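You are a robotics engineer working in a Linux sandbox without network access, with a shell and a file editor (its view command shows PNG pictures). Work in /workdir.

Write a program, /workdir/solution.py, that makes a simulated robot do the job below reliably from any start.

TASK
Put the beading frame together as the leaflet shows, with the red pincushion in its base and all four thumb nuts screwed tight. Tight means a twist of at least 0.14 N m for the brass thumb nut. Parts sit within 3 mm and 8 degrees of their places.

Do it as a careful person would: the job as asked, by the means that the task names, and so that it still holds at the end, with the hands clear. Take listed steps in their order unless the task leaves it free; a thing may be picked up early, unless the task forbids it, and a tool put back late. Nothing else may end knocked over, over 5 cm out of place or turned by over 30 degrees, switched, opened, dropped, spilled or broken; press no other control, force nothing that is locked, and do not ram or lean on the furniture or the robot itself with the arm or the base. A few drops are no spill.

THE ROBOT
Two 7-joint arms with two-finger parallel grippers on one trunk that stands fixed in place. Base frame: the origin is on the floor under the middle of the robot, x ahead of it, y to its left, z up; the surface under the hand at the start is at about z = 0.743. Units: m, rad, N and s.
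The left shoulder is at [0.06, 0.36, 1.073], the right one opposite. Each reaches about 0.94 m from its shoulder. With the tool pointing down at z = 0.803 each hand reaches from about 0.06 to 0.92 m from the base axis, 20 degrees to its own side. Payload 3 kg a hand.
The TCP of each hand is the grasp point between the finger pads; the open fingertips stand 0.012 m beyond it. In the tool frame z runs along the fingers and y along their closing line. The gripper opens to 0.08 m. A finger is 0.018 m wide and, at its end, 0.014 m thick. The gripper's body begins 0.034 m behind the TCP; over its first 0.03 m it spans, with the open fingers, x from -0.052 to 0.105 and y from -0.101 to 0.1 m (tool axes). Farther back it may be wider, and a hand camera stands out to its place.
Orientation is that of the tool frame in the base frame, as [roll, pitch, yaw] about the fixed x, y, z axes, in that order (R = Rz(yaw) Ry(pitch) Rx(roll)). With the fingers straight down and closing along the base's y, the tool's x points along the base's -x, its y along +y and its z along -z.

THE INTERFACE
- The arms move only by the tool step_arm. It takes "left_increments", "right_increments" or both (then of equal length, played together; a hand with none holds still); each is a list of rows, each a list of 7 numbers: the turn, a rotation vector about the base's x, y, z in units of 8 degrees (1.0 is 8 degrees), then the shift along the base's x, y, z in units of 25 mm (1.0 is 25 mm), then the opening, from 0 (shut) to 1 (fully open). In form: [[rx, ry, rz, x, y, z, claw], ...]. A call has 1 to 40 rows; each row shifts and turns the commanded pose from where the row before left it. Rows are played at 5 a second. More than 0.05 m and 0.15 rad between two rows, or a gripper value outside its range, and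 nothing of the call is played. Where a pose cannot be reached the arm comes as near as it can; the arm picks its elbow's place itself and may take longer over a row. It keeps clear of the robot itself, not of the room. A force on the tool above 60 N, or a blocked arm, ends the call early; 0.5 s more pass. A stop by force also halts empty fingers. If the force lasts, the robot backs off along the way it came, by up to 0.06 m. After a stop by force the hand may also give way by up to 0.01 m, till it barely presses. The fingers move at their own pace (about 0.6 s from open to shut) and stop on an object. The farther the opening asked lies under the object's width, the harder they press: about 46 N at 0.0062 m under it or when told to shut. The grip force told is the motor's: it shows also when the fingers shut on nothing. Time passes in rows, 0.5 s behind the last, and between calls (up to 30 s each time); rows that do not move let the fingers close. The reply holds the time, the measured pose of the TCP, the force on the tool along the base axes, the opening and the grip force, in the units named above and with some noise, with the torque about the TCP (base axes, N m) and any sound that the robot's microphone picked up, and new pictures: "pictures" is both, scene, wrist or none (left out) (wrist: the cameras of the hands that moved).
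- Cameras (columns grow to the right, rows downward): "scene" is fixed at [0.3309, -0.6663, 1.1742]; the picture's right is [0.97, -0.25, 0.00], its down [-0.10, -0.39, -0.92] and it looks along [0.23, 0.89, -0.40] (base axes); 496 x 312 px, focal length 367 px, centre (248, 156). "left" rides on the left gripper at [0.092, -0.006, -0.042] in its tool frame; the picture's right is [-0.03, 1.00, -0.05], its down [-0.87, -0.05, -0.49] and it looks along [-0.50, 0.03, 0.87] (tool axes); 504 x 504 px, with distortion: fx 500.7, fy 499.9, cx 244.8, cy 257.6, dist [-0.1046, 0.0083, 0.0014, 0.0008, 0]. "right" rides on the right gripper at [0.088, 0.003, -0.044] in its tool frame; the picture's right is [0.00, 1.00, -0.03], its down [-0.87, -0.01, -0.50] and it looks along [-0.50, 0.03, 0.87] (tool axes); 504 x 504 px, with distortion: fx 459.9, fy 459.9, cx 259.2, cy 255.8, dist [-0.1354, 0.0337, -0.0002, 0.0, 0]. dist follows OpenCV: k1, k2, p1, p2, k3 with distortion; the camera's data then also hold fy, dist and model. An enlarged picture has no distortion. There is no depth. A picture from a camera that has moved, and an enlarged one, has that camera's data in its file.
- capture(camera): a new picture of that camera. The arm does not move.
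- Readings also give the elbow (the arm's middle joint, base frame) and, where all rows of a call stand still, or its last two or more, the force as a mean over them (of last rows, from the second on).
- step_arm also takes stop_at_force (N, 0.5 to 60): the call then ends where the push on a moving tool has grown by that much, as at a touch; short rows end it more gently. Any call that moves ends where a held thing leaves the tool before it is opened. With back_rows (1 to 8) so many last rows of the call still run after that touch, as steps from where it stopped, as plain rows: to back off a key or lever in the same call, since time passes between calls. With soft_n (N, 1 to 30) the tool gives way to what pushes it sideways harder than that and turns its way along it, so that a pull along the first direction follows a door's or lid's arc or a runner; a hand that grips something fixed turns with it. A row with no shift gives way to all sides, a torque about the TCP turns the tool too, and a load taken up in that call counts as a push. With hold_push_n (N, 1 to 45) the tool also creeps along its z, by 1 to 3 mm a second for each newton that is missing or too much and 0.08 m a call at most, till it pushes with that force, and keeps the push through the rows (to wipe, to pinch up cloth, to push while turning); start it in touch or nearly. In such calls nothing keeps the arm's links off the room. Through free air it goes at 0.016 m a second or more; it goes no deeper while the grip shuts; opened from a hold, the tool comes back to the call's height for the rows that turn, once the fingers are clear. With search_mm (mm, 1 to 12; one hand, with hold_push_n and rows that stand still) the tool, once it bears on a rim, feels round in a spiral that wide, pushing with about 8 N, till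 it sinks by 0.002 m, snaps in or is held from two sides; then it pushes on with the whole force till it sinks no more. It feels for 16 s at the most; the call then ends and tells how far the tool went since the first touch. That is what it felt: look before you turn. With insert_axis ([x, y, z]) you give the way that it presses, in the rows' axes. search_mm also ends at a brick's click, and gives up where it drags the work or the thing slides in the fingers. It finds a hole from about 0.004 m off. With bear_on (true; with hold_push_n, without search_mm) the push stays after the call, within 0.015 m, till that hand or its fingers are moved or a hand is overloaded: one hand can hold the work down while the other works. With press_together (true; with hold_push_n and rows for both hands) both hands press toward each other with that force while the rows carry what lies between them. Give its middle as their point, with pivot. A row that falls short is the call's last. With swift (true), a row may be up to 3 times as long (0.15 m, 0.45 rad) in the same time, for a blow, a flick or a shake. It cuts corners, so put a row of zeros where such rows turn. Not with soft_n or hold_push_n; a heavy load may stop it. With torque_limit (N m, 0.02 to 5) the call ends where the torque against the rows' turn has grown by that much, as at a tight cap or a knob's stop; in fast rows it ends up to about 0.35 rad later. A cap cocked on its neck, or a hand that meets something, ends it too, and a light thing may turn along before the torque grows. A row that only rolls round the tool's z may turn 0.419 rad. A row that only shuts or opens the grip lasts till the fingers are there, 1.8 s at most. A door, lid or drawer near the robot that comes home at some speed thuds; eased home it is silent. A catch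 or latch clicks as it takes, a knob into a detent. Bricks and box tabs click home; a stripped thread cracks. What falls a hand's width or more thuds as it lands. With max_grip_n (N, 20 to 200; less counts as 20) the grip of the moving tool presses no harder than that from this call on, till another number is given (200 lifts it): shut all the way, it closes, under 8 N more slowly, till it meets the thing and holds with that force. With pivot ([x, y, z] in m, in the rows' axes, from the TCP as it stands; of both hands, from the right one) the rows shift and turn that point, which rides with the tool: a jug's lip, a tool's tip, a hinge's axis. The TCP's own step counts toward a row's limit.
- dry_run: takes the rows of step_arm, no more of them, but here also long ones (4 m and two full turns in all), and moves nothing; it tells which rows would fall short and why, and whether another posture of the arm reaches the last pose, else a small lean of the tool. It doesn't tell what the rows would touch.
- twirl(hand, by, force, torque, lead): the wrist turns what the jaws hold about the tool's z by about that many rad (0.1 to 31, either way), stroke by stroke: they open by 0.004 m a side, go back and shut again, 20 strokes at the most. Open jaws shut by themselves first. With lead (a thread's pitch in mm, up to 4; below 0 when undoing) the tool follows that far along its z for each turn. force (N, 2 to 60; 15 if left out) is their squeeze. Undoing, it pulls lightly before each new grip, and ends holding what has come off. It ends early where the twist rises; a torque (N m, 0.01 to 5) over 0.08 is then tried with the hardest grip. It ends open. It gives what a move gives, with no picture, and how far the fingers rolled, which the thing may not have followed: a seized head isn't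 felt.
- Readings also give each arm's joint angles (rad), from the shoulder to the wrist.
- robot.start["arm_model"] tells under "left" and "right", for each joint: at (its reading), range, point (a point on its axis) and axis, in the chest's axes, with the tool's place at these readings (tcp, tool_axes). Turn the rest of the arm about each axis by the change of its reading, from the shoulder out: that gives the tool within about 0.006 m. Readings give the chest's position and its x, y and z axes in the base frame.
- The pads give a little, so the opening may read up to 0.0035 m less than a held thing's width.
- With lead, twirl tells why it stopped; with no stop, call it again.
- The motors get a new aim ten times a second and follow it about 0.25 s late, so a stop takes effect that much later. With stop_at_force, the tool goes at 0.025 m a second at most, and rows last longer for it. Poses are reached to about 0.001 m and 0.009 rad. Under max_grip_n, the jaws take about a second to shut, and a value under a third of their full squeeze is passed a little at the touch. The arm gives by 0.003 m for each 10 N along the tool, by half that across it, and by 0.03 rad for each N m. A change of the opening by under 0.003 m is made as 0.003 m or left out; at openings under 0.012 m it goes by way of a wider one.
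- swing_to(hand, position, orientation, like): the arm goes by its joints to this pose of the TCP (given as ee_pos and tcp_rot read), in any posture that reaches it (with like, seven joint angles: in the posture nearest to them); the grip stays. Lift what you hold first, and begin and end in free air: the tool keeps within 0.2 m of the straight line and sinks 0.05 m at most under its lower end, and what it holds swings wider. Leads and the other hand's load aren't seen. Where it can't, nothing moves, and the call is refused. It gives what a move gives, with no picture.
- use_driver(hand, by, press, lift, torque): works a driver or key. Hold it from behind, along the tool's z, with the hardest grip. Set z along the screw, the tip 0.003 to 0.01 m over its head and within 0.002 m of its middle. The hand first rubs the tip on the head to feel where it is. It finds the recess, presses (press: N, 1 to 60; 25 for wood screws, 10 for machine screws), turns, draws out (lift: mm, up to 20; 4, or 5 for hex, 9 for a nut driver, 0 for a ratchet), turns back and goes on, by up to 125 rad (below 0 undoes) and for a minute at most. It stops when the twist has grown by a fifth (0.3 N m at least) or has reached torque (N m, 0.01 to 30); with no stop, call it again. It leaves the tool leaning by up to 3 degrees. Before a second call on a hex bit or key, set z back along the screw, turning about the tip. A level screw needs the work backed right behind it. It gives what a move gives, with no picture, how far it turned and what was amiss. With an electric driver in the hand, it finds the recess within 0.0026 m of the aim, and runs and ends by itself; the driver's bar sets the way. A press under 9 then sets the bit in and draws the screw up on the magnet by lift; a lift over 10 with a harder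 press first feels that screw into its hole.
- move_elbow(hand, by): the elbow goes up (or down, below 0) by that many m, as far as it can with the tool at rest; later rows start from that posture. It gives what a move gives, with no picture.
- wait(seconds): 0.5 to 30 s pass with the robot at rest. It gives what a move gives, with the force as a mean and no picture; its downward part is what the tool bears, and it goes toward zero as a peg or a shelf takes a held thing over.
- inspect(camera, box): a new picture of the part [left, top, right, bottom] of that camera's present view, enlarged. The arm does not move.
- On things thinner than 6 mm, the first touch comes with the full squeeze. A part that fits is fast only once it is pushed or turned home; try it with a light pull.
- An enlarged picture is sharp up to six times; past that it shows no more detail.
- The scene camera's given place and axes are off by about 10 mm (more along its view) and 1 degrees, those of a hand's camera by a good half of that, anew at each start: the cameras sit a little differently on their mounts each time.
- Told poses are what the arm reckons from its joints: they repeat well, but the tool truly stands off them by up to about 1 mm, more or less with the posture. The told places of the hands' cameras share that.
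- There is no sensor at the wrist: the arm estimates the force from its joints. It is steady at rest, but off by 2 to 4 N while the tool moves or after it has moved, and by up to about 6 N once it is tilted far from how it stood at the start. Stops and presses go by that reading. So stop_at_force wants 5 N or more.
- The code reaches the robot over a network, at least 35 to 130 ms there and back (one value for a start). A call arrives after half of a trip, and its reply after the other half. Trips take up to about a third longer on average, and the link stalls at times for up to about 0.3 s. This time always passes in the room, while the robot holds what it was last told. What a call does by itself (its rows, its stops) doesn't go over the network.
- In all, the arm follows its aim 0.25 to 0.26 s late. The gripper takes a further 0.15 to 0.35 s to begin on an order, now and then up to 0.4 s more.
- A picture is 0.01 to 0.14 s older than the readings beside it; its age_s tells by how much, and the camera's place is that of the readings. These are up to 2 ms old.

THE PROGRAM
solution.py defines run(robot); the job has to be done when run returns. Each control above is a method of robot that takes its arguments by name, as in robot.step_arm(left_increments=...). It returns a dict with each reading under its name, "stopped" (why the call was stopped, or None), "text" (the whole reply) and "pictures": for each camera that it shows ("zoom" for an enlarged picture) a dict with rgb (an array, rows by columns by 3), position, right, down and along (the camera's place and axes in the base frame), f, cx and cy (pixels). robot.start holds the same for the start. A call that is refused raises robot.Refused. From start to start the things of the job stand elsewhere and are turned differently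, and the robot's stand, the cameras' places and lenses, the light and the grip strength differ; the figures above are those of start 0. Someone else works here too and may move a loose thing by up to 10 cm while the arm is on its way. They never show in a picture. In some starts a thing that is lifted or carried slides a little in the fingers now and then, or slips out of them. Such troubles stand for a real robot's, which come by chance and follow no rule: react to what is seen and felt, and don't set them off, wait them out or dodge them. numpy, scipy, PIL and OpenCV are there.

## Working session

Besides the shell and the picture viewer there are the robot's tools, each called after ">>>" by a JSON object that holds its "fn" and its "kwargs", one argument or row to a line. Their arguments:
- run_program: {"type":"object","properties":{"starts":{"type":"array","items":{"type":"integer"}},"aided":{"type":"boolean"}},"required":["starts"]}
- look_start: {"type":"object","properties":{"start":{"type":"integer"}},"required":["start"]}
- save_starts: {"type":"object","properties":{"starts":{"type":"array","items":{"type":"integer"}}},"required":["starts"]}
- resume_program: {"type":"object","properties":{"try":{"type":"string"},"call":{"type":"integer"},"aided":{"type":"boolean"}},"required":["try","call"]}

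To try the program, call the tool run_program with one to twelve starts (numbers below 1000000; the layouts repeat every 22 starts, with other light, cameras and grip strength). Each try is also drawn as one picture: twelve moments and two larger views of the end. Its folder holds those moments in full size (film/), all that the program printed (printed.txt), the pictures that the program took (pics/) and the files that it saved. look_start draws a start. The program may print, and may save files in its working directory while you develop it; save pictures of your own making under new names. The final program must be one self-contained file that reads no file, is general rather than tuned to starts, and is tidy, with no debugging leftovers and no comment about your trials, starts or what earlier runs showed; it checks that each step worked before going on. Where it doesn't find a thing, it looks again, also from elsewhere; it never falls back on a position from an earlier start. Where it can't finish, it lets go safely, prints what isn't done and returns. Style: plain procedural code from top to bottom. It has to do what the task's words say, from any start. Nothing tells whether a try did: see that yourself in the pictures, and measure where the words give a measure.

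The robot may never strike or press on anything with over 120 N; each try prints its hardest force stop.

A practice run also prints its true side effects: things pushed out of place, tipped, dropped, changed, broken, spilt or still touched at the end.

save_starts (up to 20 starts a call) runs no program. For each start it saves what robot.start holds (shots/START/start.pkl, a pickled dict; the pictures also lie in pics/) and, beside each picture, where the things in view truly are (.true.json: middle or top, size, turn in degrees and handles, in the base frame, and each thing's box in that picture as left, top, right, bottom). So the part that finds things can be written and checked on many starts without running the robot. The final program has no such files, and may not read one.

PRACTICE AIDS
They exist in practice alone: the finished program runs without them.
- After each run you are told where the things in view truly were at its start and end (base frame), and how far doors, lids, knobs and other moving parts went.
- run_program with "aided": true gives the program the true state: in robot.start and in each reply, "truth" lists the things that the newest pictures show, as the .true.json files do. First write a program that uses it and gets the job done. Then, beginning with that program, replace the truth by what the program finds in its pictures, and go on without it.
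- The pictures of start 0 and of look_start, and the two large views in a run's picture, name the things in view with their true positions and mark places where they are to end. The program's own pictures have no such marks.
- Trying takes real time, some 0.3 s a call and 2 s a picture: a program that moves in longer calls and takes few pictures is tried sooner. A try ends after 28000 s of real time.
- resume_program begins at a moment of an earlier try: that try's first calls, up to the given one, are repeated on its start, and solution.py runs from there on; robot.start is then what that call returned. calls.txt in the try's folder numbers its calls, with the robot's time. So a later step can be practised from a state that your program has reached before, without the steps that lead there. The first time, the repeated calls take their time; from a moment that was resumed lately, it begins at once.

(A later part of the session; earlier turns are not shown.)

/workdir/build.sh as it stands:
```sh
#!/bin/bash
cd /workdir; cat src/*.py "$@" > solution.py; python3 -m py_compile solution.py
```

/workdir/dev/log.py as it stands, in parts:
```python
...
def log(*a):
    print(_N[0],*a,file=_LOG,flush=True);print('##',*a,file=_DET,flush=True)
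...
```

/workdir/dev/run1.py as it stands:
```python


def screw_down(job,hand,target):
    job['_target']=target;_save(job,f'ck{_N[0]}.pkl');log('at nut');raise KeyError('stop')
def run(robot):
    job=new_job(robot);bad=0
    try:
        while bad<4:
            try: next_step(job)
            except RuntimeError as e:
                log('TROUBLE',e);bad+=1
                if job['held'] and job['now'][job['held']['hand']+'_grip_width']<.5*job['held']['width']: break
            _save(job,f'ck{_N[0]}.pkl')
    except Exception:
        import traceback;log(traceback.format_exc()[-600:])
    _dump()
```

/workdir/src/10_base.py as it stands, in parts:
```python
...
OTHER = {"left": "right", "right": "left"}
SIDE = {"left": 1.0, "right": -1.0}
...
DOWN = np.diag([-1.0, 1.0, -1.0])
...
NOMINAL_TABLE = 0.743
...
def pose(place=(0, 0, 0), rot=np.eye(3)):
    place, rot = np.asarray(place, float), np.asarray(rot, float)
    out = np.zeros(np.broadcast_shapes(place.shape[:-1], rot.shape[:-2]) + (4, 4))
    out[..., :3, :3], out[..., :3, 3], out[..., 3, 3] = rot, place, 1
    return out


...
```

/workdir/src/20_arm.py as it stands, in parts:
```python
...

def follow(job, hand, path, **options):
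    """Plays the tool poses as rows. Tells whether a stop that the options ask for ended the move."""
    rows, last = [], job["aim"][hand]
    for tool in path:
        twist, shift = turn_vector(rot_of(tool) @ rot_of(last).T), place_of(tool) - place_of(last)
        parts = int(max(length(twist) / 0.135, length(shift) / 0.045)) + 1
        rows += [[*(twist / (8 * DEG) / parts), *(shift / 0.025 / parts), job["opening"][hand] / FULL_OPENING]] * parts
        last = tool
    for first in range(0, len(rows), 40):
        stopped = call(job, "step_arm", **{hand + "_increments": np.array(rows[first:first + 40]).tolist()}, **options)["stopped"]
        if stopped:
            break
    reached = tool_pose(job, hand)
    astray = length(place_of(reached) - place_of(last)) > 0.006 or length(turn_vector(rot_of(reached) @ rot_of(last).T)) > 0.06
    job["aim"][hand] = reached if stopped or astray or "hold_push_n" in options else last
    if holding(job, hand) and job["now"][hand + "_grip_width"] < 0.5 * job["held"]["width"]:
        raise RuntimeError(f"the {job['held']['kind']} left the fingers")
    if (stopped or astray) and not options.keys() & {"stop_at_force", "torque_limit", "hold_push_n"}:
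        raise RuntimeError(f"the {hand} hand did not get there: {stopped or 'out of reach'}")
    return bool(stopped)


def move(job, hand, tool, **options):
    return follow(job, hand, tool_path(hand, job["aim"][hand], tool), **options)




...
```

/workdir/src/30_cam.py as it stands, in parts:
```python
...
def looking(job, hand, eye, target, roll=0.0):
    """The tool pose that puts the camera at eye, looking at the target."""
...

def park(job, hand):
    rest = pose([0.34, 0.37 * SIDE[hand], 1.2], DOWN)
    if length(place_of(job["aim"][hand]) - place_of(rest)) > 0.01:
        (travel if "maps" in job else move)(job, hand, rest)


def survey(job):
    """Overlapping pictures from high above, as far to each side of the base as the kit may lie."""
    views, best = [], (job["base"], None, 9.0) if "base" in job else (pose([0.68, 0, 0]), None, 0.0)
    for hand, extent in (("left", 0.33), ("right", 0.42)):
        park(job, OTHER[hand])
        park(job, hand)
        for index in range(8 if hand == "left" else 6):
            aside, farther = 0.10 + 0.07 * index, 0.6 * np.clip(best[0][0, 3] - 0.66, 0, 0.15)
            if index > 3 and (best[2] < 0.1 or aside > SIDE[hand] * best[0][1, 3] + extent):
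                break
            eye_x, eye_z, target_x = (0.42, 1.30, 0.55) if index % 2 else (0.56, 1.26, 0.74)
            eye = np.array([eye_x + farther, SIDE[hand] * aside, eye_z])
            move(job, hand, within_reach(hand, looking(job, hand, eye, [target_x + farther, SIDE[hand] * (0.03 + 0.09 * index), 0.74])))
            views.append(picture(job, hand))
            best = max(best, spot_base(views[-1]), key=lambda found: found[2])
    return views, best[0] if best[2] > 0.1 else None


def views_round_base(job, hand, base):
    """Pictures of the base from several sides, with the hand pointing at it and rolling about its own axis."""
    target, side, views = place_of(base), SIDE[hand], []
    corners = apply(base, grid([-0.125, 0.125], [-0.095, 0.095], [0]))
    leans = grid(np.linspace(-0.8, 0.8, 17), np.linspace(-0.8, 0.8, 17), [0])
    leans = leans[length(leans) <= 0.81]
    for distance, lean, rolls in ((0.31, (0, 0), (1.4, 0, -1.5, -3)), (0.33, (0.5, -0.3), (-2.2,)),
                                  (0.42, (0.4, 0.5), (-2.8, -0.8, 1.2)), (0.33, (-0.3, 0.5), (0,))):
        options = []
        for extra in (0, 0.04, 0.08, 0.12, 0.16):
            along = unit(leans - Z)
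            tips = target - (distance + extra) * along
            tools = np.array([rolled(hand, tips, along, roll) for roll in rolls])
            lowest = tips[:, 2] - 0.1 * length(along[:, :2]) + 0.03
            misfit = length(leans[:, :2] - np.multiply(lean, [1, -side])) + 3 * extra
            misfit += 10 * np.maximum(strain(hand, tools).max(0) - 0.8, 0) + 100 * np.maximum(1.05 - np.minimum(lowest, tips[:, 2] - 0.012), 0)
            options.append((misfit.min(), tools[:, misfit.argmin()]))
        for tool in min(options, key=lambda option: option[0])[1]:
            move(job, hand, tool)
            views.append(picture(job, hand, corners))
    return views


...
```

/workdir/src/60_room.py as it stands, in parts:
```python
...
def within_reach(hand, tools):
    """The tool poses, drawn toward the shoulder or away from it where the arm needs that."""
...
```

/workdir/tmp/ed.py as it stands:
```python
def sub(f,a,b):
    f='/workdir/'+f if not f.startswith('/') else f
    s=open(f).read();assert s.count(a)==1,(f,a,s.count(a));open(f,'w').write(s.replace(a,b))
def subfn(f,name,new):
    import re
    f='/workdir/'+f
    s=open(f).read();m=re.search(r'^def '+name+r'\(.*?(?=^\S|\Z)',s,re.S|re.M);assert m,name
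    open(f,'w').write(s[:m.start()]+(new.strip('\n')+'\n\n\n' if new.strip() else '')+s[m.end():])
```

```bash
cd /workdir && cat src/70_act.py
```

```text
# ---------------------------------------------------------------- keeping track of the parts

SEEN = 0.3


def part_points(job, part, margin=0.008):
    """The corners of a box round the part."""
    points = job["shapes"][part["kind"]]["points"]
    return apply(part["frame"], grid(*zip(points.min(0) - margin, points.max(0) + margin)))


def covers_near(job, place, but=None):
    """The other parts that may hide something at the place."""
    return [(job["shapes"][part["kind"]]["solids"], part["frame"]) for part in assembled(job)[1:]
            if part["kind"] != but and distance_to(job["shapes"][part["kind"]]["solids"], apply(inverse(part["frame"]), place)) < 0.05]


def wanted(job, kind):
    """How many parts of that kind should be lying about."""
    return sum(seat["kind"] == kind and not seat["filled"] for seat in job["seats"]) - bool(job["held"] and job["held"]["kind"] == kind)


def take_stock(job, views, corner, size):
    """Replaces what was known about the base and the loose parts in that region by what the pictures show."""
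    def covered(part):
        place = middle_of(job, part)
        return np.all(abs(place[:2] - corner - np.divide(size, 2)) < np.divide(size, 2) - 0.03) and len(views_of(views, place)) > 1

    sightings = search(job, views, ["base"] + [kind for kind in COUNTS if wanted(job, kind)], corner, size)
    bases = [found["frame"] for found in sightings if found["kind"] == "base" and found["score"] > 0.35
             and length(place_of(found["frame"]) - place_of(job["base"])) < 0.15]
    if bases and covered(assembled(job)[0]):
        spin = wrap(turn_vector(rot_of(bases[0]) @ rot_of(job["base"]).T)[2], np.pi)
        job["base"] = pose(at_height(place_of(bases[0]), job["base"][2, 3]), turn(spin * Z) @ rot_of(job["base"]))
    known = [part for part in job["loose"] if not covered(part)]
    fresh = distinct(job, [found for found in sightings if found["kind"] != "base" and found["score"] > SEEN], assembled(job) + known)
    fresh = [{**found, "frame": levelled(job, found["kind"], found["frame"])} for found in fresh
             if sum(kind == found["kind"] and length(middle_of(job, found) - place) < 0.015 for kind, place in job["mistaken"]) < 2]
    ranked = sorted(known + fresh, key=lambda part: -part["score"])
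    job["loose"] = [part for kind in COUNTS for part in [part for part in ranked if part["kind"] == kind][:wanted(job, kind)]]


def look_over_table(job, views):
    take_stock(job, views, (0.22, -0.7), (0.8, 1.6))
    map_things(job, views)
    job["maps"] = obstacles(job)


def look_over(job, hand, place):
    """Looks again at everything round the place."""
    region = at_height(place, job["table"] + 0.02) + grid((-0.15, 0, 0.15), (-0.15, 0, 0.15), [0])
    take_stock(job, look_at(job, hand, [region], rot_of(job["aim"][hand]), 4, nearest=0.4), place[:2] - 0.256, (0.512, 0.512))
    job["maps"] = obstacles(job)


# ---------------------------------------------------------------- taking a part

def way_out(tool):
    """The steepest direction in which the open fingers slide off a part."""
    return unit(Z - tool[2, 1] * tool[:3, 1])


def raised(hand, tool, by):
    return within_reach(hand, shifted(tool, way_out(tool) * by))


def study(job, plan):
    """Looks closely at the part that is to be taken. Gives the plan for its exact pose."""
    part, hand, kind = plan["part"], plan["hand"], plan["part"]["kind"]
    middle, low = middle_of(job, part), kind == "nut" or part["frame"][2, 2] < 0.9
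    views = look_at(job, hand, [part_points(job, part, 0.03 if kind == "nut" else 0.012)], rot_of(plan["tool"]), 3,
                    nearest=0.26 if kind in ("slat", "roller") else 0.18)
    frame, score = examine(job, views, kind, part["frame"])
    if score < SEEN + 0.1 * (kind in ("slat", "roller")):
        job["mistaken"].append((kind, middle))
        look_over(job, hand, middle)
        raise RuntimeError(f"the {kind} is not where it was seen")
    part["frame"] = frame
    job["maps"], maps = obstacles(job), obstacles(job, part)
    if low and kind not in ("slat", "roller"):
        maps["close"] = measure_relief(views, new_area(middle[:2] - 0.06, (0.12, 0.12), 1.5 * MM), job["table"], 0.045)
    return best_move(job, part, plan["seat"], maps, [(costs + HOPELESS * (np.array(HANDS) != hand)[:, None], *poses)
                                                     for costs, *poses in plan["onward"]])


def take(job, plan):
    hand, part, kind = plan["hand"], plan["part"], plan["part"]["kind"]
    park(job, OTHER[hand])
    set_opening(job, hand, FULL_OPENING)
    plan = study(job, plan)
    if plan["cost"] >= HOPELESS:
        raise RuntimeError(f"the {kind} lies otherwise than it seemed")
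    tool = plan["tool"]
    job["opening"][hand] = plan["opening"]
    travel(job, hand, raised(hand, tool, 0.06))
    frame, score = fit([picture(job, hand, part_points(job, part))], job["shapes"][kind], part["frame"], (3, 2, 1, 1), [0.01] * 3 + [0.002] * 3)
    if score < 0.6 * SEEN or length(place_of(frame) - place_of(part["frame"])) > 0.004:
        look_over(job, hand, place_of(tool))
        raise RuntimeError(f"the {kind} has moved")
    part.setdefault("failed", []).append(tool)
    if settle(job, hand, raised(hand, tool, 0.024), 0.6 * MM, stop_at_force=10) or move(job, hand, tool, stop_at_force=10):
        if job["aim"][hand][2, 3] - tool[2, 3] > 0.003:
            move(job, hand, raised(hand, tool, 0.06))
            raise RuntimeError(f"something kept the fingers from the {kind}")
        move(job, hand, shifted(job["aim"][hand], 0.5 * MM * Z))
    set_opening(job, hand, 0.0, max_grip_n=20 if kind == "cushion" else 200)
    width = job["now"][hand + "_grip_width"]
    if not -(0.02 if kind == "cushion" else 0.0045) < width - plan["width"] < 0.002:
        set_opening(job, hand, plan["opening"])
        move(job, hand, raised(hand, tool, 0.06))
        raise RuntimeError(f"the fingers did not close on the {kind} as they should")
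    job["loose"] = [other for other in job["loose"] if other is not part]
    job["held"] = {"hand": hand, "kind": kind, "width": width, "frame": squared(job, kind, inverse(tool_pose(job, hand)) @ part["frame"]),
                   "seat": plan["seat"], "stopover": plan["stopover"], "tries": 0}
    job["maps"] = obstacles(job)
    follow(job, hand, [raised(hand, tool, by) for by in (0.004, 0.01, 0.018, 0.03, 0.045, 0.06)])
    check_hold(job)


def squared(job, kind, frame):
    """A part's pose in the tool after the closing fingers have centred it and turned it to lie against them."""
    rot, middle = rot_of(frame), job["shapes"][kind]["solids"][0][1]
    if kind in ("leg", "slat"):
        side = rot[:, abs(rot[1]).argmax()]
        rot = turn(turn_between(side, np.sign(side[1]) * Y)) @ rot
    elif kind != "cushion":
        axis = rot[:, 0 if kind == "roller" else 2]
        rot = turn(turn_between(axis, unit(axis * [1, 0, 1]))) @ rot
    return pose(apply(frame, middle) * [1, 0, 1] - rot @ middle, rot)


def check_hold(job):
    """Measures how the part sits in the fingers, since it may have slid."""
    held = job["held"]
    hand, kind, shape = held["hand"], held["kind"], job["shapes"][held["kind"]]
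    view = picture(job, hand, part_points(job, {"kind": kind, "frame": tool_pose(job, hand) @ held["frame"]}, 0.005), of_load=True)
    tool, pivot = tool_pose(job, hand), inverse(held["frame"])
    if kind == "roller":
        pivot = pose(place_of(pivot) * X, turn(np.arctan2(pivot[2, 1], pivot[1, 1]) * X))
    roll = 0.2 if kind == "roller" else 0.01
    frame, score = fit([view], shape, tool @ held["frame"], (1.5, 1, 0.7, 0.5, 0.5), (roll, 0.01, 0.01, 0.0003, 0.0006, 0.0003), pivot=pivot)
    for change in grid((-0.25, 0, 0.25) if kind == "roller" else [0], (-0.12, 0, 0.12), [0], [0], [0], (0, 0.005)):
        guess = nudged(tool @ held["frame"] @ pivot, change) @ inverse(pivot)
        slid, proof = fit([view], shape, guess, (5, 4, 3, 2, 1, 0.7, 0.5, 0.5), (roll, 0.1, 0.01, 0.003, 0.0006, 0.004), pivot=pivot)
        if proof - 0.05 > score:
            frame, score = slid, proof - 0.05
    held["frame"] = inverse(tool) @ frame


# ---------------------------------------------------------------- setting a part down

# How far above its seat a part first meets its socket or stud, in millimetres.
ENTRY = {"cushion": 15, "leg": 16, "slat": 28, "roller": 18, "nut": 0}


def carrying_poses(job, target):
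    """The tool poses that would bring the held part to the target or a pose like it, and their costs."""
    held = job["held"]
    tools = target @ symmetries(held["kind"]) @ inverse(held["frame"])
    costs = tool_costs(held["hand"], tools, held["width"], job["maps"], job["table"] - 2 * MM)[0]
    if held["kind"] == "nut" and not held["stopover"]:
        costs = costs + 2 / np.maximum(stroke_lengths(costs[None])[0], 0.5)
    return tools, costs + 0.05 * length(turn_vector(rot_of(tools) @ rot_of(job["aim"][held["hand"]]).T))


def carrying_pose(job, target):
    tools, costs = carrying_poses(job, target)
    if costs.min() >= HOPELESS:
        raise RuntimeError(f"the {job['held']['kind']} cannot be brought there as it is held")
    return tools[costs.argmin()]


def let_go(job):
    held, hand = job["held"], job["held"]["hand"]
    job["held"] = None
    set_opening(job, hand, HOLDS[held["kind"]][0] * MM * job["scale"] + 0.009)
    follow(job, hand, [raised(hand, job["aim"][hand], by) for by in (0, 0.008, 0.02, 0.04, 0.06)])


def legs_under(job, seat):
    """The seats of the legs whose studs go through the part in that seat."""
    return [other for other in job["seats"] if other["kind"] == "leg" and distance_to(
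        job["shapes"][seat["kind"]]["solids"], apply(inverse(seat["local"]), at_height(place_of(other["local"]), seat["local"][2, 3]))) < 0]


def measure_seat(job, hand, seat, rot):
    """The exact pose for the part in that seat, from close pictures of its socket or its studs."""
    frame, scale = seat_frame(job, seat), job["scale"]
    box = grid(*[(-0.02, 0.02)] * 3)
    if seat["kind"] in ("cushion", "leg"):
        views = look_at(job, hand, [place_of(frame) + box * [1, 1, 0.2]], rot, 2)
        base, score = fit(views, rims_only(job["shapes"]["base"]), job["base"], (5, 3, 2, 1, 0.7, 0.5),
                          (1e-6, 1e-6, 0.003, 0.004, 0.004, 0.002), pivot=seat["local"])
        found = base @ seat["local"]
    else:
        legs = [seat_frame(job, leg) for leg in legs_under(job, seat)]
        views = look_at(job, hand, [apply(leg, 0.075 * scale * Z) + box for leg in legs], rot, 2, nearest=0.08 + 0.07 * len(legs))
        tips, scores = zip(*(measure_stud(job, views[index::len(legs)], leg) for index, leg in enumerate(legs)))
        spin = wrap(turn_between(frame[:3, 0], (tips[-1] - tips[0]) * [1, 1, 0])[2], np.pi)
        found, score = pose(np.mean(tips, axis=0) + (seat["local"][2, 3] - 0.088 * scale) * Z, turn(spin * Z) @ rot_of(frame)), min(scores)
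    if score < 0.8 * SEEN:
        look_over(job, hand, place_of(job["base"]))
        raise RuntimeError(f"the place for the {seat['kind']} is not where it was")
    return found


def measure_stud(job, views, leg):
    """The tip of a leg's stud, and how plainly the pictures show it with what is round it."""
    tip = pose(0.088 * job["scale"] * Z)
    covers = covers_near(job, place_of(leg @ tip), but="leg")
    rollers = [part["frame"] for part in assembled(job) if part["kind"] == "roller" and length(place_of(part["frame"] - leg)[:2]) < 0.11]
    shape, guess = (job["shapes"]["roller"], rollers[0]) if rollers else (job["shapes"]["leg"], leg)
    found, score = fit(views, shape, guess, (5, 4, 3, 2, 1, 0.7), [0.02] * 3 + [0.004, 0.004, 0.002], () if rollers else covers, inverse(guess) @ leg @ tip)
    leg = shifted(leg, apply(found @ inverse(guess), place_of(leg @ tip)) - place_of(leg @ tip))
    stud = only(job["shapes"]["leg"], job["shapes"]["leg"]["points"][:, 2] > 0.062 * job["scale"])
    return place_of(fit(views, stud, leg, (1.5, 1, 0.7, 0.5), [0.01] * 3 + [0.001] * 3, covers, tip)[0] @ tip), score


def lower(job, hand, tool, entry):
    """Lowers the held part till it bears, feeling for the way in if it stops short. Gives what is left to go."""
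    if not settle(job, hand, shifted(tool, (entry + 0.004) * Z), stop_at_force=8):
        move(job, hand, shifted(tool, -0.004 * Z), stop_at_force=8)
    if 0.005 < job["aim"][hand][2, 3] - tool[2, 3] < entry + 0.008:
        follow(job, hand, [job["aim"][hand]] * 4, hold_push_n=8, search_mm=4, insert_axis=[0, 0, -1])
    return tool_pose(job, hand)[2, 3] - tool[2, 3]


def mount(job):
    """Puts the held part into its seat and makes sure that it sits there."""
    held = job["held"]
    hand, kind, seat = held["hand"], held["kind"], held["seat"]
    lift, entry = THREAD_LENGTH * Z * (kind == "nut"), ENTRY[kind] * MM * job["scale"]
    target = shifted(measure_seat(job, hand, seat, rot_of(carrying_pose(job, shifted(seat_frame(job, seat), lift)))), lift)
    travel(job, hand, within_reach(hand, shifted(carrying_pose(job, target), (entry + 0.025) * Z)))
    check_hold(job)
    tool = carrying_pose(job, target)
    if lower(job, hand, tool, entry) > 0.006:
        move(job, hand, within_reach(hand, shifted(tool, (entry + 0.03) * Z)))
        raise RuntimeError(f"the {kind} did not go home")
    if kind == "nut":
        screw_down(job, hand, target)
    let_go(job)
    seat["filled"] = True
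    job["maps"] = obstacles(job)
    check_seat(job, hand, seat)


def check_seat(job, hand, seat):
    part = {"kind": seat["kind"], "frame": seat_frame(job, seat)}
    views = look_at(job, hand, [part_points(job, part)], rot_of(job["aim"][hand]), 2, nearest=0.26 if part["kind"] in ("slat", "roller") else 0.17)
    frame, score = fit(views, job["shapes"][part["kind"]], part["frame"], (5, 4, 3, 2, 1, 0.7), SLACK[part["kind"]])
    off = inverse(part["frame"]) @ frame
    if score < 0.8 * SEEN or length(place_of(off)) > 0.005 or off[2, 2] < np.cos(10 * DEG):
        seat["filled"] = False
        job["last_seen"] = place_of(frame)
        raise RuntimeError(f"the {part['kind']} does not sit in its place")


def set_aside(job):
    """Sets the held part down on a bare place of the table, from where it can be taken anew."""
    held = job["held"]
    hand, kind = held["hand"], held["kind"]
    if not held["stopover"] or carrying_poses(job, held["stopover"][0])[1].min() >= HOPELESS:
        held["stopover"] = min((option[:2] for option in list_stopovers(job, kind, job["maps"])),
                               key=lambda poses: carrying_poses(job, poses[0])[1].min() - poses[1][2, 2])
    down, rest = held["stopover"]
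    travel(job, hand, shifted(carrying_pose(job, down), 0.035 * Z))
    check_hold(job)
    move(job, hand, shifted(carrying_pose(job, down), 0.02 * Z))
    move(job, hand, shifted(job["aim"][hand], -0.026 * Z), stop_at_force=7)
    let_go(job)
    job["loose"].append({"kind": kind, "frame": rest, "score": 0.6})
    job["maps"] = obstacles(job)
```

```bash
cd /workdir && ./build.sh dev/log.py dev/run1.py && ls runs | tail -3 && df -h /workdir | tail -1
```

```text
010_start7
010_start9
011_start2
/dev/vda        252G  3.5G   78G   5% /
```

>>> {"fn": "run_program", "kwargs": {
  "starts": [0,5,15],
  "aided": true
}}

```text
start 0: the program ran to its end; ended at 67 s after 51 calls; force stops 0; side effects: none; picture: runs/012_start0/film.png
truly, at the start (base frame, m): red pincushion middle [0.76, -0.07, 0.766], turned 88.0 degrees; frame leg middle [0.702, -0.054, 0.796], turned 71.0 degrees; frame leg middle [0.685, -0.103, 0.796], turned 157.0 degrees; frame leg middle [0.652, -0.037, 0.796], turned 174.0 degrees; frame leg middle [0.635, -0.086, 0.796], turned 71.0 degrees; side slat middle [0.535, 0.36, 0.767], turned 92.0 degrees; taped roller middle [0.552, 0.452, 0.772], turned -174.0 degrees; side slat middle [0.551, 0.411, 0.767], turned 95.0 degrees; taped roller middle [0.544, 0.505, 0.772], turned 4.0 degrees; brass thumb nut middle [0.48, 0.132, 0.75], turned -179.0 degrees; brass thumb nut middle [0.535, -0.239, 0.75], turned 47.0 degrees; brass thumb nut middle [0.478, -0.137, 0.75], turned -8.0 degrees; brass thumb nut middle [0.706, -0.192, 0.759], turned 176.0 degrees; leg block middle [0.636, -0.059, 0.753], turned -109.0 degrees; nut board middle [0.655, -0.215, 0.748], turned -93.0 degrees; spray bottle middle [0.895, -0.238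, 0.878], turned -68.0 degrees
truly, at the end (base frame, m): red pincushion middle [0.76, -0.07, 0.766], turned 88.0 degrees; frame leg middle [0.702, -0.054, 0.796], turned 71.0 degrees; frame leg middle [0.685, -0.103, 0.796], turned 157.0 degrees; frame leg middle [0.652, -0.037, 0.796], turned 174.0 degrees; frame leg middle [0.635, -0.086, 0.796], turned 71.0 degrees; side slat middle [0.535, 0.36, 0.767], turned 92.0 degrees; taped roller middle [0.552, 0.452, 0.772], turned -174.0 degrees; side slat middle [0.551, 0.411, 0.767], turned 95.0 degrees; taped roller middle [0.544, 0.505, 0.772], turned 4.0 degrees; brass thumb nut middle [0.48, 0.132, 0.75], turned -179.0 degrees; brass thumb nut middle [0.535, -0.239, 0.75], turned 47.0 degrees; brass thumb nut middle [0.478, -0.137, 0.75], turned -8.0 degrees; brass thumb nut middle [0.706, -0.192, 0.759], turned 176.0 degrees; beading frame base middle [0.624, 0.155, 0.755], turned -106.0 degrees; bar board middle [0.549, 0.433, 0.753], turned -86.0 degrees

start 5: the program ran to its end; ended at 69 s after 48 calls; force stops 0; side effects: none; picture: runs/012_start5/film.png
truly, at the start (base frame, m): red pincushion middle [0.347, -0.283, 0.771], turned -64.0 degrees; frame leg middle [0.712, -0.149, 0.803], turned 153.0 degrees; frame leg middle [0.696, -0.202, 0.803], turned -20.0 degrees; frame leg middle [0.66, -0.133, 0.803], turned 73.0 degrees; frame leg middle [0.644, -0.186, 0.803], turned 156.0 degrees; side slat middle [0.68, 0.292, 0.773], turned 59.0 degrees; taped roller middle [0.728, 0.386, 0.779], turned 154.0 degrees; side slat middle [0.72, 0.337, 0.773], turned 55.0 degrees; taped roller middle [0.75, 0.43, 0.779], turned -26.0 degrees; brass thumb nut middle [0.502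, -0.073, 0.754], turned 72.0 degrees; brass thumb nut middle [0.673, -0.302, 0.754], turned -100.0 degrees; brass thumb nut middle [0.526, -0.304, 0.764], turned 172.0 degrees; brass thumb nut middle [0.478, -0.213, 0.754], turned -108.0 degrees; glue bottle middle [0.477, 0.357, 0.835], turned -172.0 degrees; pink flower trim middle [0.599, -0.437, 0.767], turned -21.0 degrees; nut board middle [0.568, -0.309, 0.752], turned -100.0 degrees
truly, at the end (base frame, m): red pincushion middle [0.347, -0.283, 0.771], turned -64.0 degrees; frame leg middle [0.712, -0.149, 0.803], turned 153.0 degrees; frame leg middle [0.696, -0.202, 0.803], turned -20.0 degrees; frame leg middle [0.66, -0.133, 0.803], turned 73.0 degrees; frame leg middle [0.644, -0.186, 0.803], turned 156.0 degrees; side slat middle [0.68, 0.292, 0.773], turned 59.0 degrees; taped roller middle [0.728, 0.386, 0.779], turned 154.0 degrees; side slat middle [0.72, 0.337, 0.773], turned 55.0 degrees; taped roller middle [0.75, 0.43, 0.779], turned -26.0 degrees; brass thumb nut middle [0.502, -0.073, 0.754], turned 72.0 degrees; brass thumb nut middle [0.673, -0.302, 0.754], turned -100.0 degrees; brass thumb nut middle [0.526, -0.304, 0.764], turned 172.0 degrees; brass thumb nut middle [0.478, -0.213, 0.754], turned -108.0 degrees; glue bottle middle [0.477, 0.357, 0.835], turned -172.0 degrees; beading frame base middle [0.629, 0.088, 0.76], turned -148.0 degrees; bar board middle [0.717, 0.363, 0.758], turned -116.0 degrees

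start 15: the program ran to its end; ended at 74 s after 57 calls; force stops 0; side effects: none; picture: runs/012_start15/film.png
truly, at the start (base frame, m): red pincushion middle [0.398, 0.117, 0.76], turned 44.0 degrees; frame leg middle [0.653, 0.093, 0.791], turned -61.0 degrees; frame leg middle [0.668, 0.043, 0.791], turned 27.0 degrees; frame leg middle [0.603, 0.078, 0.791], turned 103.0 degrees; frame leg middle [0.618, 0.028, 0.791], turned -172.0 degrees; side slat middle [0.572, 0.505, 0.764], turned 105.0 degrees; taped roller middle [0.548, 0.591, 0.77], turned -170.0 degrees; side slat middle [0.557, 0.544, 0.764], turned -70.0 degrees; taped roller middle [0.539, 0.638, 0.77], turned 10.0 degrees; brass thumb nut middle [0.431, 0.196, 0.744], turned 82.0 degrees; brass thumb nut middle [0.768, -0.072, 0.744], turned 96.0 degrees; brass thumb nut middle [0.582, -0.156, 0.75], turned 99.0 degrees; brass thumb nut middle [0.421, -0.032, 0.744], turned 82.0 degrees; glue bottle middle [0.334, 0.477, 0.825], turned 38.0 degrees; bar board middle [0.553, 0.566, 0.749], turned -80.0 degrees; leg block middle [0.603, 0.05, 0.747], turned -73.0 degrees
truly, at the end (base frame, m): red pincushion middle [0.398, 0.117, 0.76], turned 44.0 degrees; frame leg middle [0.653, 0.093, 0.791], turned -61.0 degrees; frame leg middle [0.668, 0.043, 0.791], turned 27.0 degrees; frame leg middle [0.603, 0.078, 0.791], turned 103.0 degrees; frame leg middle [0.618, 0.028, 0.791], turned -172.0 degrees; side slat middle [0.572, 0.505, 0.764], turned 105.0 degrees; taped roller middle [0.548, 0.591, 0.77], turned -170.0 degrees; side slat middle [0.557, 0.544, 0.764], turned -70.0 degrees; taped roller middle [0.539, 0.638, 0.77], turned 10.0 degrees; brass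 thumb nut middle [0.431, 0.196, 0.744], turned 82.0 degrees; brass thumb nut middle [0.768, -0.072, 0.744], turned 96.0 degrees; brass thumb nut middle [0.582, -0.156, 0.75], turned 99.0 degrees; brass thumb nut middle [0.421, -0.032, 0.744], turned 82.0 degrees; beading frame base middle [0.582, 0.288, 0.75], turned -73.0 degrees; glue bottle middle [0.334, 0.477, 0.825], turned 38.0 degrees; leg block middle [0.603, 0.05, 0.747], turned -73.0 degrees
```

```bash
cd /workdir && for s in 0 5 15; do echo == $s; tail -n 12 runs/012_start$s/log.txt | cut -c1-250; done; head -c 1500 runs/012_start0/detail.txt
```

```text
== 0
48    ! right hand out of reach, approached as far as the arm can: row 7 (row 7: the arm would meet the other arm; short by 0.005 m and 0.017 rad)
48 TROUBLE the right hand did not get there: out of reach
49    ! left hand out of reach, approached as far as the arm can: row 1 (row 1: the arm would meet the other arm; short by 0.023 m and 0.0 rad)
49 TROUBLE the left hand did not get there: out of reach
50    ! left hand out of reach, approached as far as the arm can: row 1 (row 1: the arm would meet the other arm; short by 0.024 m and 0.0 rad)
50 TROUBLE the left hand did not get there: out of reach
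51    ! left hand out of reach, approached as far as the arm can: row 1 (row 1: the arm would meet the other arm; short by 0.024 m and 0.0 rad)
51 TROUBLE the left hand did not get there: out of reach
== 5
45    ! right hand out of reach, approached as far as the arm can: row 8 (row 8: the arm would meet the other arm; short by 0.012 m and 0.035 rad)
45 TROUBLE the right hand did not get there: out of reach
46    ! left hand out of reach, approached as far as the arm can: row 1 (row 1: the arm would meet the other arm; short by 0.022 m and 0.0 rad)
46 TROUBLE the left hand did not get there: out of reach
47    ! left hand out of reach, approached as far as the arm can: row 1 (row 1: the arm would meet the other arm; short by 0.034 m and 0.0 rad)
47 TROUBLE the left hand did not get there: out of reach
48    ! left hand out of reach, approached as far as the arm can: row 1 (row 1: the arm would meet the other arm; short by 0.034 m and 0.0 rad)
48 TROUBLE the left hand did not get there: out of reach
== 15
54    ! right hand out of reach, approached as far as the arm can: row 7 (row 7: the arm would meet the other arm; short by 0.011 m and 0.052 rad)
54 TROUBLE the right hand did not get there: out of reach
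55    ! left hand out of reach, approached as far as the arm can: row 1 (row 1: the arm would meet the other arm; short by 0.023 m and 0.0 rad)
55 TROUBLE the left hand did not get there: out of reach
56    ! left hand out of reach, approached as far as the arm can: row 1 (row 1: the arm would meet the other arm; short by 0.024 m and 0.0 rad)
56 TROUBLE the left hand did not get there: out of reach
57    ! left hand out of reach, approached as far as the arm can: row 1 (row 1: the arm would meet the other arm; short by 0.024 m and 0.0 rad)
57 TROUBLE the left hand did not get there: out of reach
1 1.2 step_ l {'left_increments': 3} [ 481.2  281.7 1160. ] F [-1.3, 2.2, -0.8] T [-0.32, -0.52, 0.02] w 0.0801 []
2 2.5 step_ r {'right_increments': 4} [ 633.6 -144.9 1160. ] F [0.7, -2.1, 0.7] T [0.12, 0.23, 0.01] w 0.0801 []
3 5.3 step_ r {'right_increments': 11} [ 339.9 -370.  1199.1] F [0.7, -1.5, 2.2] T [0.1, 0.2, 0.0] w 0.0801 []
4 6.8 step_ l {'left_increments': 5} [ 339.8  370.  1199.5] F [-0.2, 0.7, 1.4] T [0.02, -0.21, 0.04] w 0.0801 []
5 9.8 step_ l {'left_increments': 12} [ 654.6   99.2 1202.1] F [0.4, 1.5, -0.7] T [-0.04, -0.1, 0.25] w 0.0801 []
8 13.7 step_ l {'left_increments': 6} [ 496.9  170.7 1232.9] F [-1.4, 0.5, -0.2] T [0.07, -0.3, 0.26] w 0.0801 []
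11 17.5 step_ l {'left_increments': 5} [ 642.5  243.5 1201.9] F [-0.1, -0.3, -0.6] T [0.16, -0.26, 0.09] w 0.0801 []
14 20.5 step_ l {'left_increments': 5} [ 496.1  315.8 1233.2] F [0.5, 1.3, -1.5] T [-0.03, -0.03, 0.1] w 0.0801 []
17 23.6 step_ l {'left_increments': 5} [ 642.4  388.3 1201.9] F [0.0, 0.4, -1.7] T [0.11, -0.01, 0.01] w 0.0801 []
20 26.8 step_ l {'left_increments': 5} [ 495.5  460.3 1234.2] F [-0.6, 1.3, -1.5] T [-0.04, -0.17, 0.02] w 0.0801 []
23 30.0 step_ l {'left_increments': 6} [ 339.8  369.8 1200.3] F [-0.3, 1.8, -0.8] T [-0.21, -0.28, 0.11] w 0.0801 []
24 33.0 step_ r {'right_increments': 12} [ 637.7  -96.1 1199.7] F [-0.3, -1.8, 1.8] T [-0.02, 0.15, -0.1] w 0.0801 []
27 36.0 step_ r {'right_increments': 5} [ 490.6 -168.8 1231.4] F [0.1, -0.8, -0.1] T [-0.06, 0.27, 0.07] w 0.0801 []
30 3
```

```bash
cd /workdir && sed -n '17,26p' runs/012_start0/detail.txt | cut -c1-200; cat dev/collect.py | head -40; ls runs/012_start0 runs/012_start0/film; tail -5 runs/012_start0/calls.txt | cut -c1-200
```

```text
39 51.4 step_ r {'right_increments': 13} [ 628.   121.1 1077.6] F [-0.7, -1.8, 1.2] T [0.07, 0.09, -0.07] w 0.0801 []
42 56.1 step_ r {'right_increments': 14} [ 628.1  120.9 1077.1] F [1.1, -1.7, 1.2] T [0.0, 0.38, 0.02] w 0.0801 []
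45 60.9 step_ r {'right_increments': 14} [ 628.2  120.9 1077.1] F [0.9, -1.2, 1.0] T [0.27, 0.13, -0.04] w 0.0801 []
48 64.5 step_ r {'right_increments': 8} [ 492.1  228.4 1086.8] F [-0.1, -0.9, -0.2] T [0.19, -0.12, 0.0] w 0.0801 ['right hand out of reach, approached as far as the arm can: row 7 (row 7: the arm wou
##    ! right hand out of reach, approached as far as the arm can: row 7 (row 7: the arm would meet the other arm; short by 0.005 m and 0.017 rad)
## TROUBLE the right hand did not get there: out of reach
49 65.2 step_ l {'left_increments': 3} [ 339.8  369.8 1200.8] F [-0.6, 0.2, -1.5] T [-0.05, -0.13, 0.06] w 0.0801 ['left hand out of reach, approached as far as the arm can: row 1 (row 1: the arm woul
##    ! left hand out of reach, approached as far as the arm can: row 1 (row 1: the arm would meet the other arm; short by 0.023 m and 0.0 rad)
## TROUBLE the left hand did not get there: out of reach
50 66.0 step_ l {'left_increments': 3} [ 339.8  369.8 1200.8] F [-0.8, 0.0, -1.4] T [-0.04, -0.14, 0.05] w 0.0801 ['left hand out of reach, approached as far as the arm can: row 1 (row 1: the arm woul
def run(robot):
    import pickle
    job=new_job(robot); truth={}
    def note():
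        seen={}
        for t in job['now'].get('truth',[]): seen.setdefault(t['name'],[]).append(t)
        truth.update(seen)
    global picture
    pic0=picture
    def picture(*a,**k):
        v=pic0(*a,**k);note();v['now']={k:x for k,x in job['now'].items() if k not in('pictures','truth','arm_model','text')};v['aim']=job['aim'][v['hand']];return v
    for h in HANDS: move(job,h,shifted(job['aim'][h],Z*(1.15-job['aim'][h][2,3])))
    out={'survey':survey(job),'cal':[],'near':[]}
    def pick(hand,target,dist,az,tilt,roll):
        G=grid(np.arange(0,360,15)*DEG,np.arange(0,51,10)*DEG,np.arange(0,360,15)*DEG)
        d=np.c_[np.sin(G[:,1])*np.cos(G[:,0]),np.sin(G[:,1])*np.sin(G[:,0]),np.cos(G[:,1])]
        T=looking(job,hand,target+dist*d,target,G[:,2])
        want=np.array([np.sin(tilt)*np.cos(az),np.sin(tilt)*np.sin(az),np.cos(tilt)])
        low=apply(T,[[0,.05,.012],[0,-.05,.012],[0,.1,-.034],[0,-.1,-.034],[.1,0,-.03]])[...,2].min(1)
        s=strain(hand,T)
        c=length(d-want)*3+abs(wrap(G[:,2]-roll))+s+100*(s>.9)+100*(low<1.04)+100*(T[:,2,2]>-.65)
        return T[c.argmin()] if c.min()<50 else None
    if True:
        b=max((spot_base(v) for v in out['survey']),key=lambda r:r[2])[0];B=place_of(b)
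        pts=apply(b,grid([-.11,.11],[-.08,.08],[0]))
        for hand in('right','left'):
            park(job,OTHER[hand]);s=SIDE[hand]
            for dist,az,tilt,roll in((.4,180,10,60),(.55,180,30,0),(.4,90,25,-10),(.4,-90,20,-60),(.4,0,10,-120),(.5,120,25,-150),(.4,180,10,-190)):
                T=None
                for e in(0,.05,.1,.15,.2):
                    if T is None: T=pick(hand,B,dist+e,s*az*DEG,tilt*DEG,s*roll*DEG)
                if T is None: continue
                r=move(job,hand,T)
                if r: print(r)
                out['cal'].append(picture(job,hand,B+(pts-B)*1.2))
    print(calibrate(job,out['cal']),len(out['cal']))
    groups=[('legs',np.mean([t['centre'] for t in truth['frame leg']],0),.07),('bars',np.mean([t['centre'] for t in truth['side slat']+truth['taped roller']],0),.13),('cushion',np.array(truth['red pincushion'][0]['centre']),.04)]
    nuts=sorted(truth['brass thumb nut'],key=lambda t:(-t['tilt'],-t['centre'][2]))[:2]
    groups+=[('nut',np.array(t['centre']),.04) for t in nuts]
    for hand in HANDS:
runs/012_start0:
calls.txt
ck48.pkl
ck49.pkl
ck50.pkl
ck51.pkl
detail.txt
film
film.png
log.txt
pics
printed.txt
solution.py
views.pkl

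runs/012_start0/film:
00_0s.png
01_5s.png
02_11s.png
03_17s.png
04_24s.png
05_30s.png
06_36s.png
07_42s.png
08_48s.png
09_56s.png
10_62s.png
11_67s.png
47 62.3 s inspect
48 64.5 s step_arm
49 65.2 s step_arm
50 66.0 s step_arm
51 66.7 s step_arm
```

View /workdir/runs/012_start0/film.png

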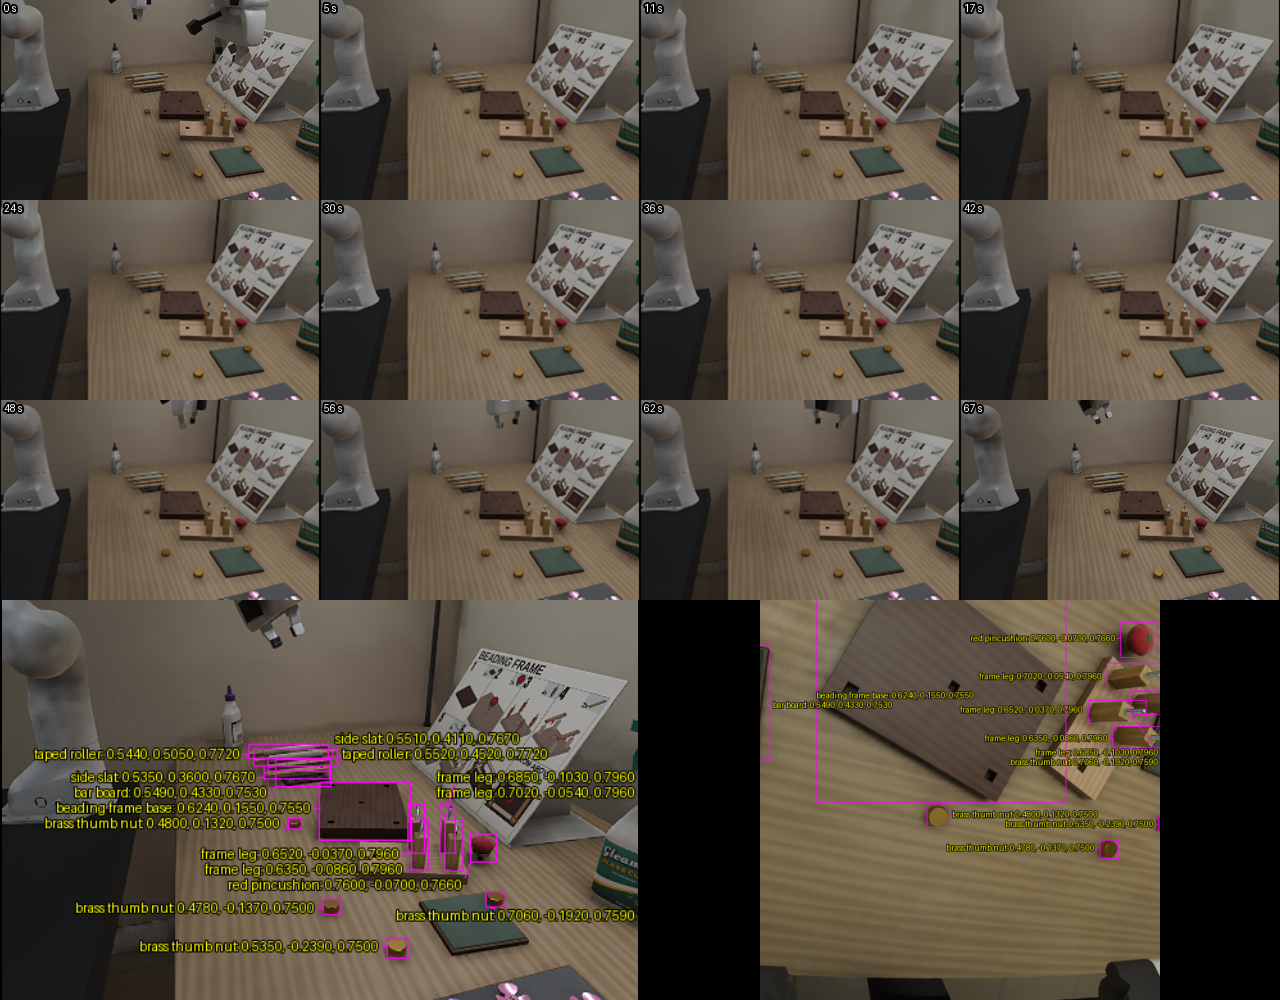

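```bash
cd /workdir && cat > tmp/e.py <<'E'
from ed import *
subfn('src/30_cam.py','park','''
def park(job, hand):
    """Takes the hand high up before its shoulder, out of the other arm's way."""
    if job["aim"][hand][2, 3] < 1.45:
        (travel if "maps" in job else move)(job, hand, pose([0.40, 0.36 * SIDE[hand], 1.2], DOWN))
        move(job, hand, pose([0.31, 0.38 * SIDE[hand], 1.5], DOWN), exact=False)
''')
sub('src/30_cam.py','''        park(job, OTHER[hand])
        park(job, hand)
''','''        park(job, OTHER[hand])
        park(job, hand)
''')
sub('src/30_cam.py','''            move(job, hand, within_reach(hand, looking(job, hand, eye, [target_x + farther, SIDE[hand] * (0.03 + 0.09 * index), 0.74])))''',
'''            target = [target_x + farther, SIDE[hand] * (0.03 + 0.09 * index), NOMINAL_TABLE]
            move(job, hand, within_reach(hand, looking(job, hand, eye, target)), exact=False)''')
sub('src/30_cam.py','''            move(job, hand, tool)
''','''            move(job, hand, tool, exact=False)
''')
sub('src/20_arm.py','def follow(job, hand, path, **options):','def follow(job, hand, path, exact=True, **options):')
sub('src/20_arm.py','if (stopped or astray) and not','if (stopped or astray and exact) and not')
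E
(cd tmp && python3 e.py) && ./build.sh dev/log.py dev/run1.py
cat > tmp/show.sh <<'E'
#!/bin/bash
# show.sh [n lines] : logs of the newest run
cd /workdir/runs; R=$(ls | tail -1 | cut -d_ -f1)
for d in ${R}_*; do echo "== $d"; tail -n ${1:-200} $d/log.txt | cut -c1-${2:-190} | sed 's/  */ /g;s/\[ /[/g'; done
E
chmod +x tmp/show.sh
```

```text
(no output)
```

>>> {"fn": "run_program", "kwargs": {
  "starts": [0,5],
  "aided": true
}}

```text
start 0: the program ran to its end; ended at 851 s after 590 calls; force stops 0; side effects: frame nut is still touched; picture: runs/013_start0/film.png
truly, at the start (base frame, m): red pincushion middle [0.76, -0.07, 0.766], turned 88.0 degrees; frame leg middle [0.702, -0.054, 0.796], turned 71.0 degrees; frame leg middle [0.685, -0.103, 0.796], turned 157.0 degrees; frame leg middle [0.652, -0.037, 0.796], turned 174.0 degrees; frame leg middle [0.635, -0.086, 0.796], turned 71.0 degrees; side slat middle [0.535, 0.36, 0.767], turned 92.0 degrees; taped roller middle [0.552, 0.452, 0.772], turned -174.0 degrees; side slat middle [0.551, 0.411, 0.767], turned 95.0 degrees; taped roller middle [0.544, 0.505, 0.772], turned 4.0 degrees; brass thumb nut middle [0.48, 0.132, 0.75], turned -179.0 degrees; brass thumb nut middle [0.535, -0.239, 0.75], turned 47.0 degrees; brass thumb nut middle [0.478, -0.137, 0.75], turned -8.0 degrees; brass thumb nut middle [0.706, -0.192, 0.759], turned 176.0 degrees; leg block middle [0.636, -0.059, 0.753], turned -109.0 degrees; nut board middle [0.655, -0.215, 0.748], turned -93.0 degrees; spray bottle middle [0.895, -0.238, 0.878], turned -68.0 degrees
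truly, at the end (base frame, m): red pincushion middle [0.624, 0.155, 0.776], turned 101.0 degrees; frame leg middle [0.59, 0.257, 0.802], turned -16.0 degrees; frame leg middle [0.658, 0.053, 0.802], turned 164.0 degrees; frame leg middle [0.541, 0.087, 0.802], turned 164.0 degrees; frame leg middle [0.706, 0.224, 0.802], turned 74.0 degrees; side slat middle [0.648, 0.24, 0.828], turned 74.0 degrees; taped roller middle [0.565, 0.172, 0.838], turned 74.0 degrees; side slat middle [0.599, 0.07, 0.828], turned 73.0 degrees; taped roller middle [0.682, 0.139, 0.838], turned 75.0 degrees; brass thumb nut middle [0.48, 0.132, 0.75], turned -179.0 degrees; brass thumb nut middle [0.535, -0.239, 0.75], turned 47.0 degrees; brass thumb nut middle [0.478, -0.137, 0.75], turned -8.0 degrees; brass thumb nut middle [0.541, 0.089, 0.857], turned -123.0 degrees; beading frame base middle [0.623, 0.155, 0.755], turned -106.0 degrees; leg block middle [0.634, -0.058, 0.753], turned -109.0 degrees; nut board middle [0.655, -0.215, 0.748], turned -93.0 degrees

start 5: the program ran to its end; ended at 204 s after 115 calls; force stops 0; side effects: none; picture: runs/013_start5/film.png
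truly, at the start (base frame, m): red pincushion middle [0.347, -0.283, 0.771], turned -64.0 degrees; frame leg middle [0.712, -0.149, 0.803], turned 153.0 degrees; frame leg middle [0.696, -0.202, 0.803], turned -20.0 degrees; frame leg middle [0.66, -0.133, 0.803], turned 73.0 degrees; frame leg middle [0.644, -0.186, 0.803], turned 156.0 degrees; side slat middle [0.68, 0.292, 0.773], turned 59.0 degrees; taped roller middle [0.728, 0.386, 0.779], turned 154.0 degrees; side slat middle [0.72, 0.337, 0.773], turned 55.0 degrees; taped roller middle [0.75, 0.43, 0.779], turned -26.0 degrees; brass thumb nut middle [0.502, -0.073, 0.754], turned 72.0 degrees; brass thumb nut middle [0.673, -0.302, 0.754], turned -100.0 degrees; brass thumb nut middle [0.526, -0.304, 0.764], turned 172.0 degrees; brass thumb nut middle [0.478, -0.213, 0.754], turned -108.0 degrees; glue bottle middle [0.477, 0.357, 0.835], turned -172.0 degrees; pink flower trim middle [0.599, -0.437, 0.767], turned -21.0 degrees; nut board middle [0.568, -0.309, 0.752], turned -100.0 degrees
truly, at the end (base frame, m): red pincushion middle [0.347, -0.284, 0.771], turned -63.0 degrees; frame leg middle [0.712, -0.149, 0.803], turned 153.0 degrees; frame leg middle [0.696, -0.202, 0.803], turned -20.0 degrees; frame leg middle [0.66, -0.133, 0.803], turned 73.0 degrees; frame leg middle [0.644, -0.186, 0.803], turned 156.0 degrees; side slat middle [0.68, 0.292, 0.773], turned 59.0 degrees; taped roller middle [0.728, 0.386, 0.779], turned 154.0 degrees; side slat middle [0.72, 0.337, 0.773], turned 55.0 degrees; taped roller middle [0.75, 0.43, 0.779], turned -26.0 degrees; brass thumb nut middle [0.502, -0.073, 0.754], turned 72.0 degrees; brass thumb nut middle [0.673, -0.302, 0.754], turned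 -100.0 degrees; brass thumb nut middle [0.526, -0.304, 0.764], turned 172.0 degrees; brass thumb nut middle [0.478, -0.213, 0.754], turned -108.0 degrees; purple flower trim middle [0.527, -0.431, 0.767], turned -58.0 degrees; nut board middle [0.568, -0.309, 0.752], turned -100.0 degrees; pink flower trim middle [0.52, -0.506, 0.767], turned -95.0 degrees
```

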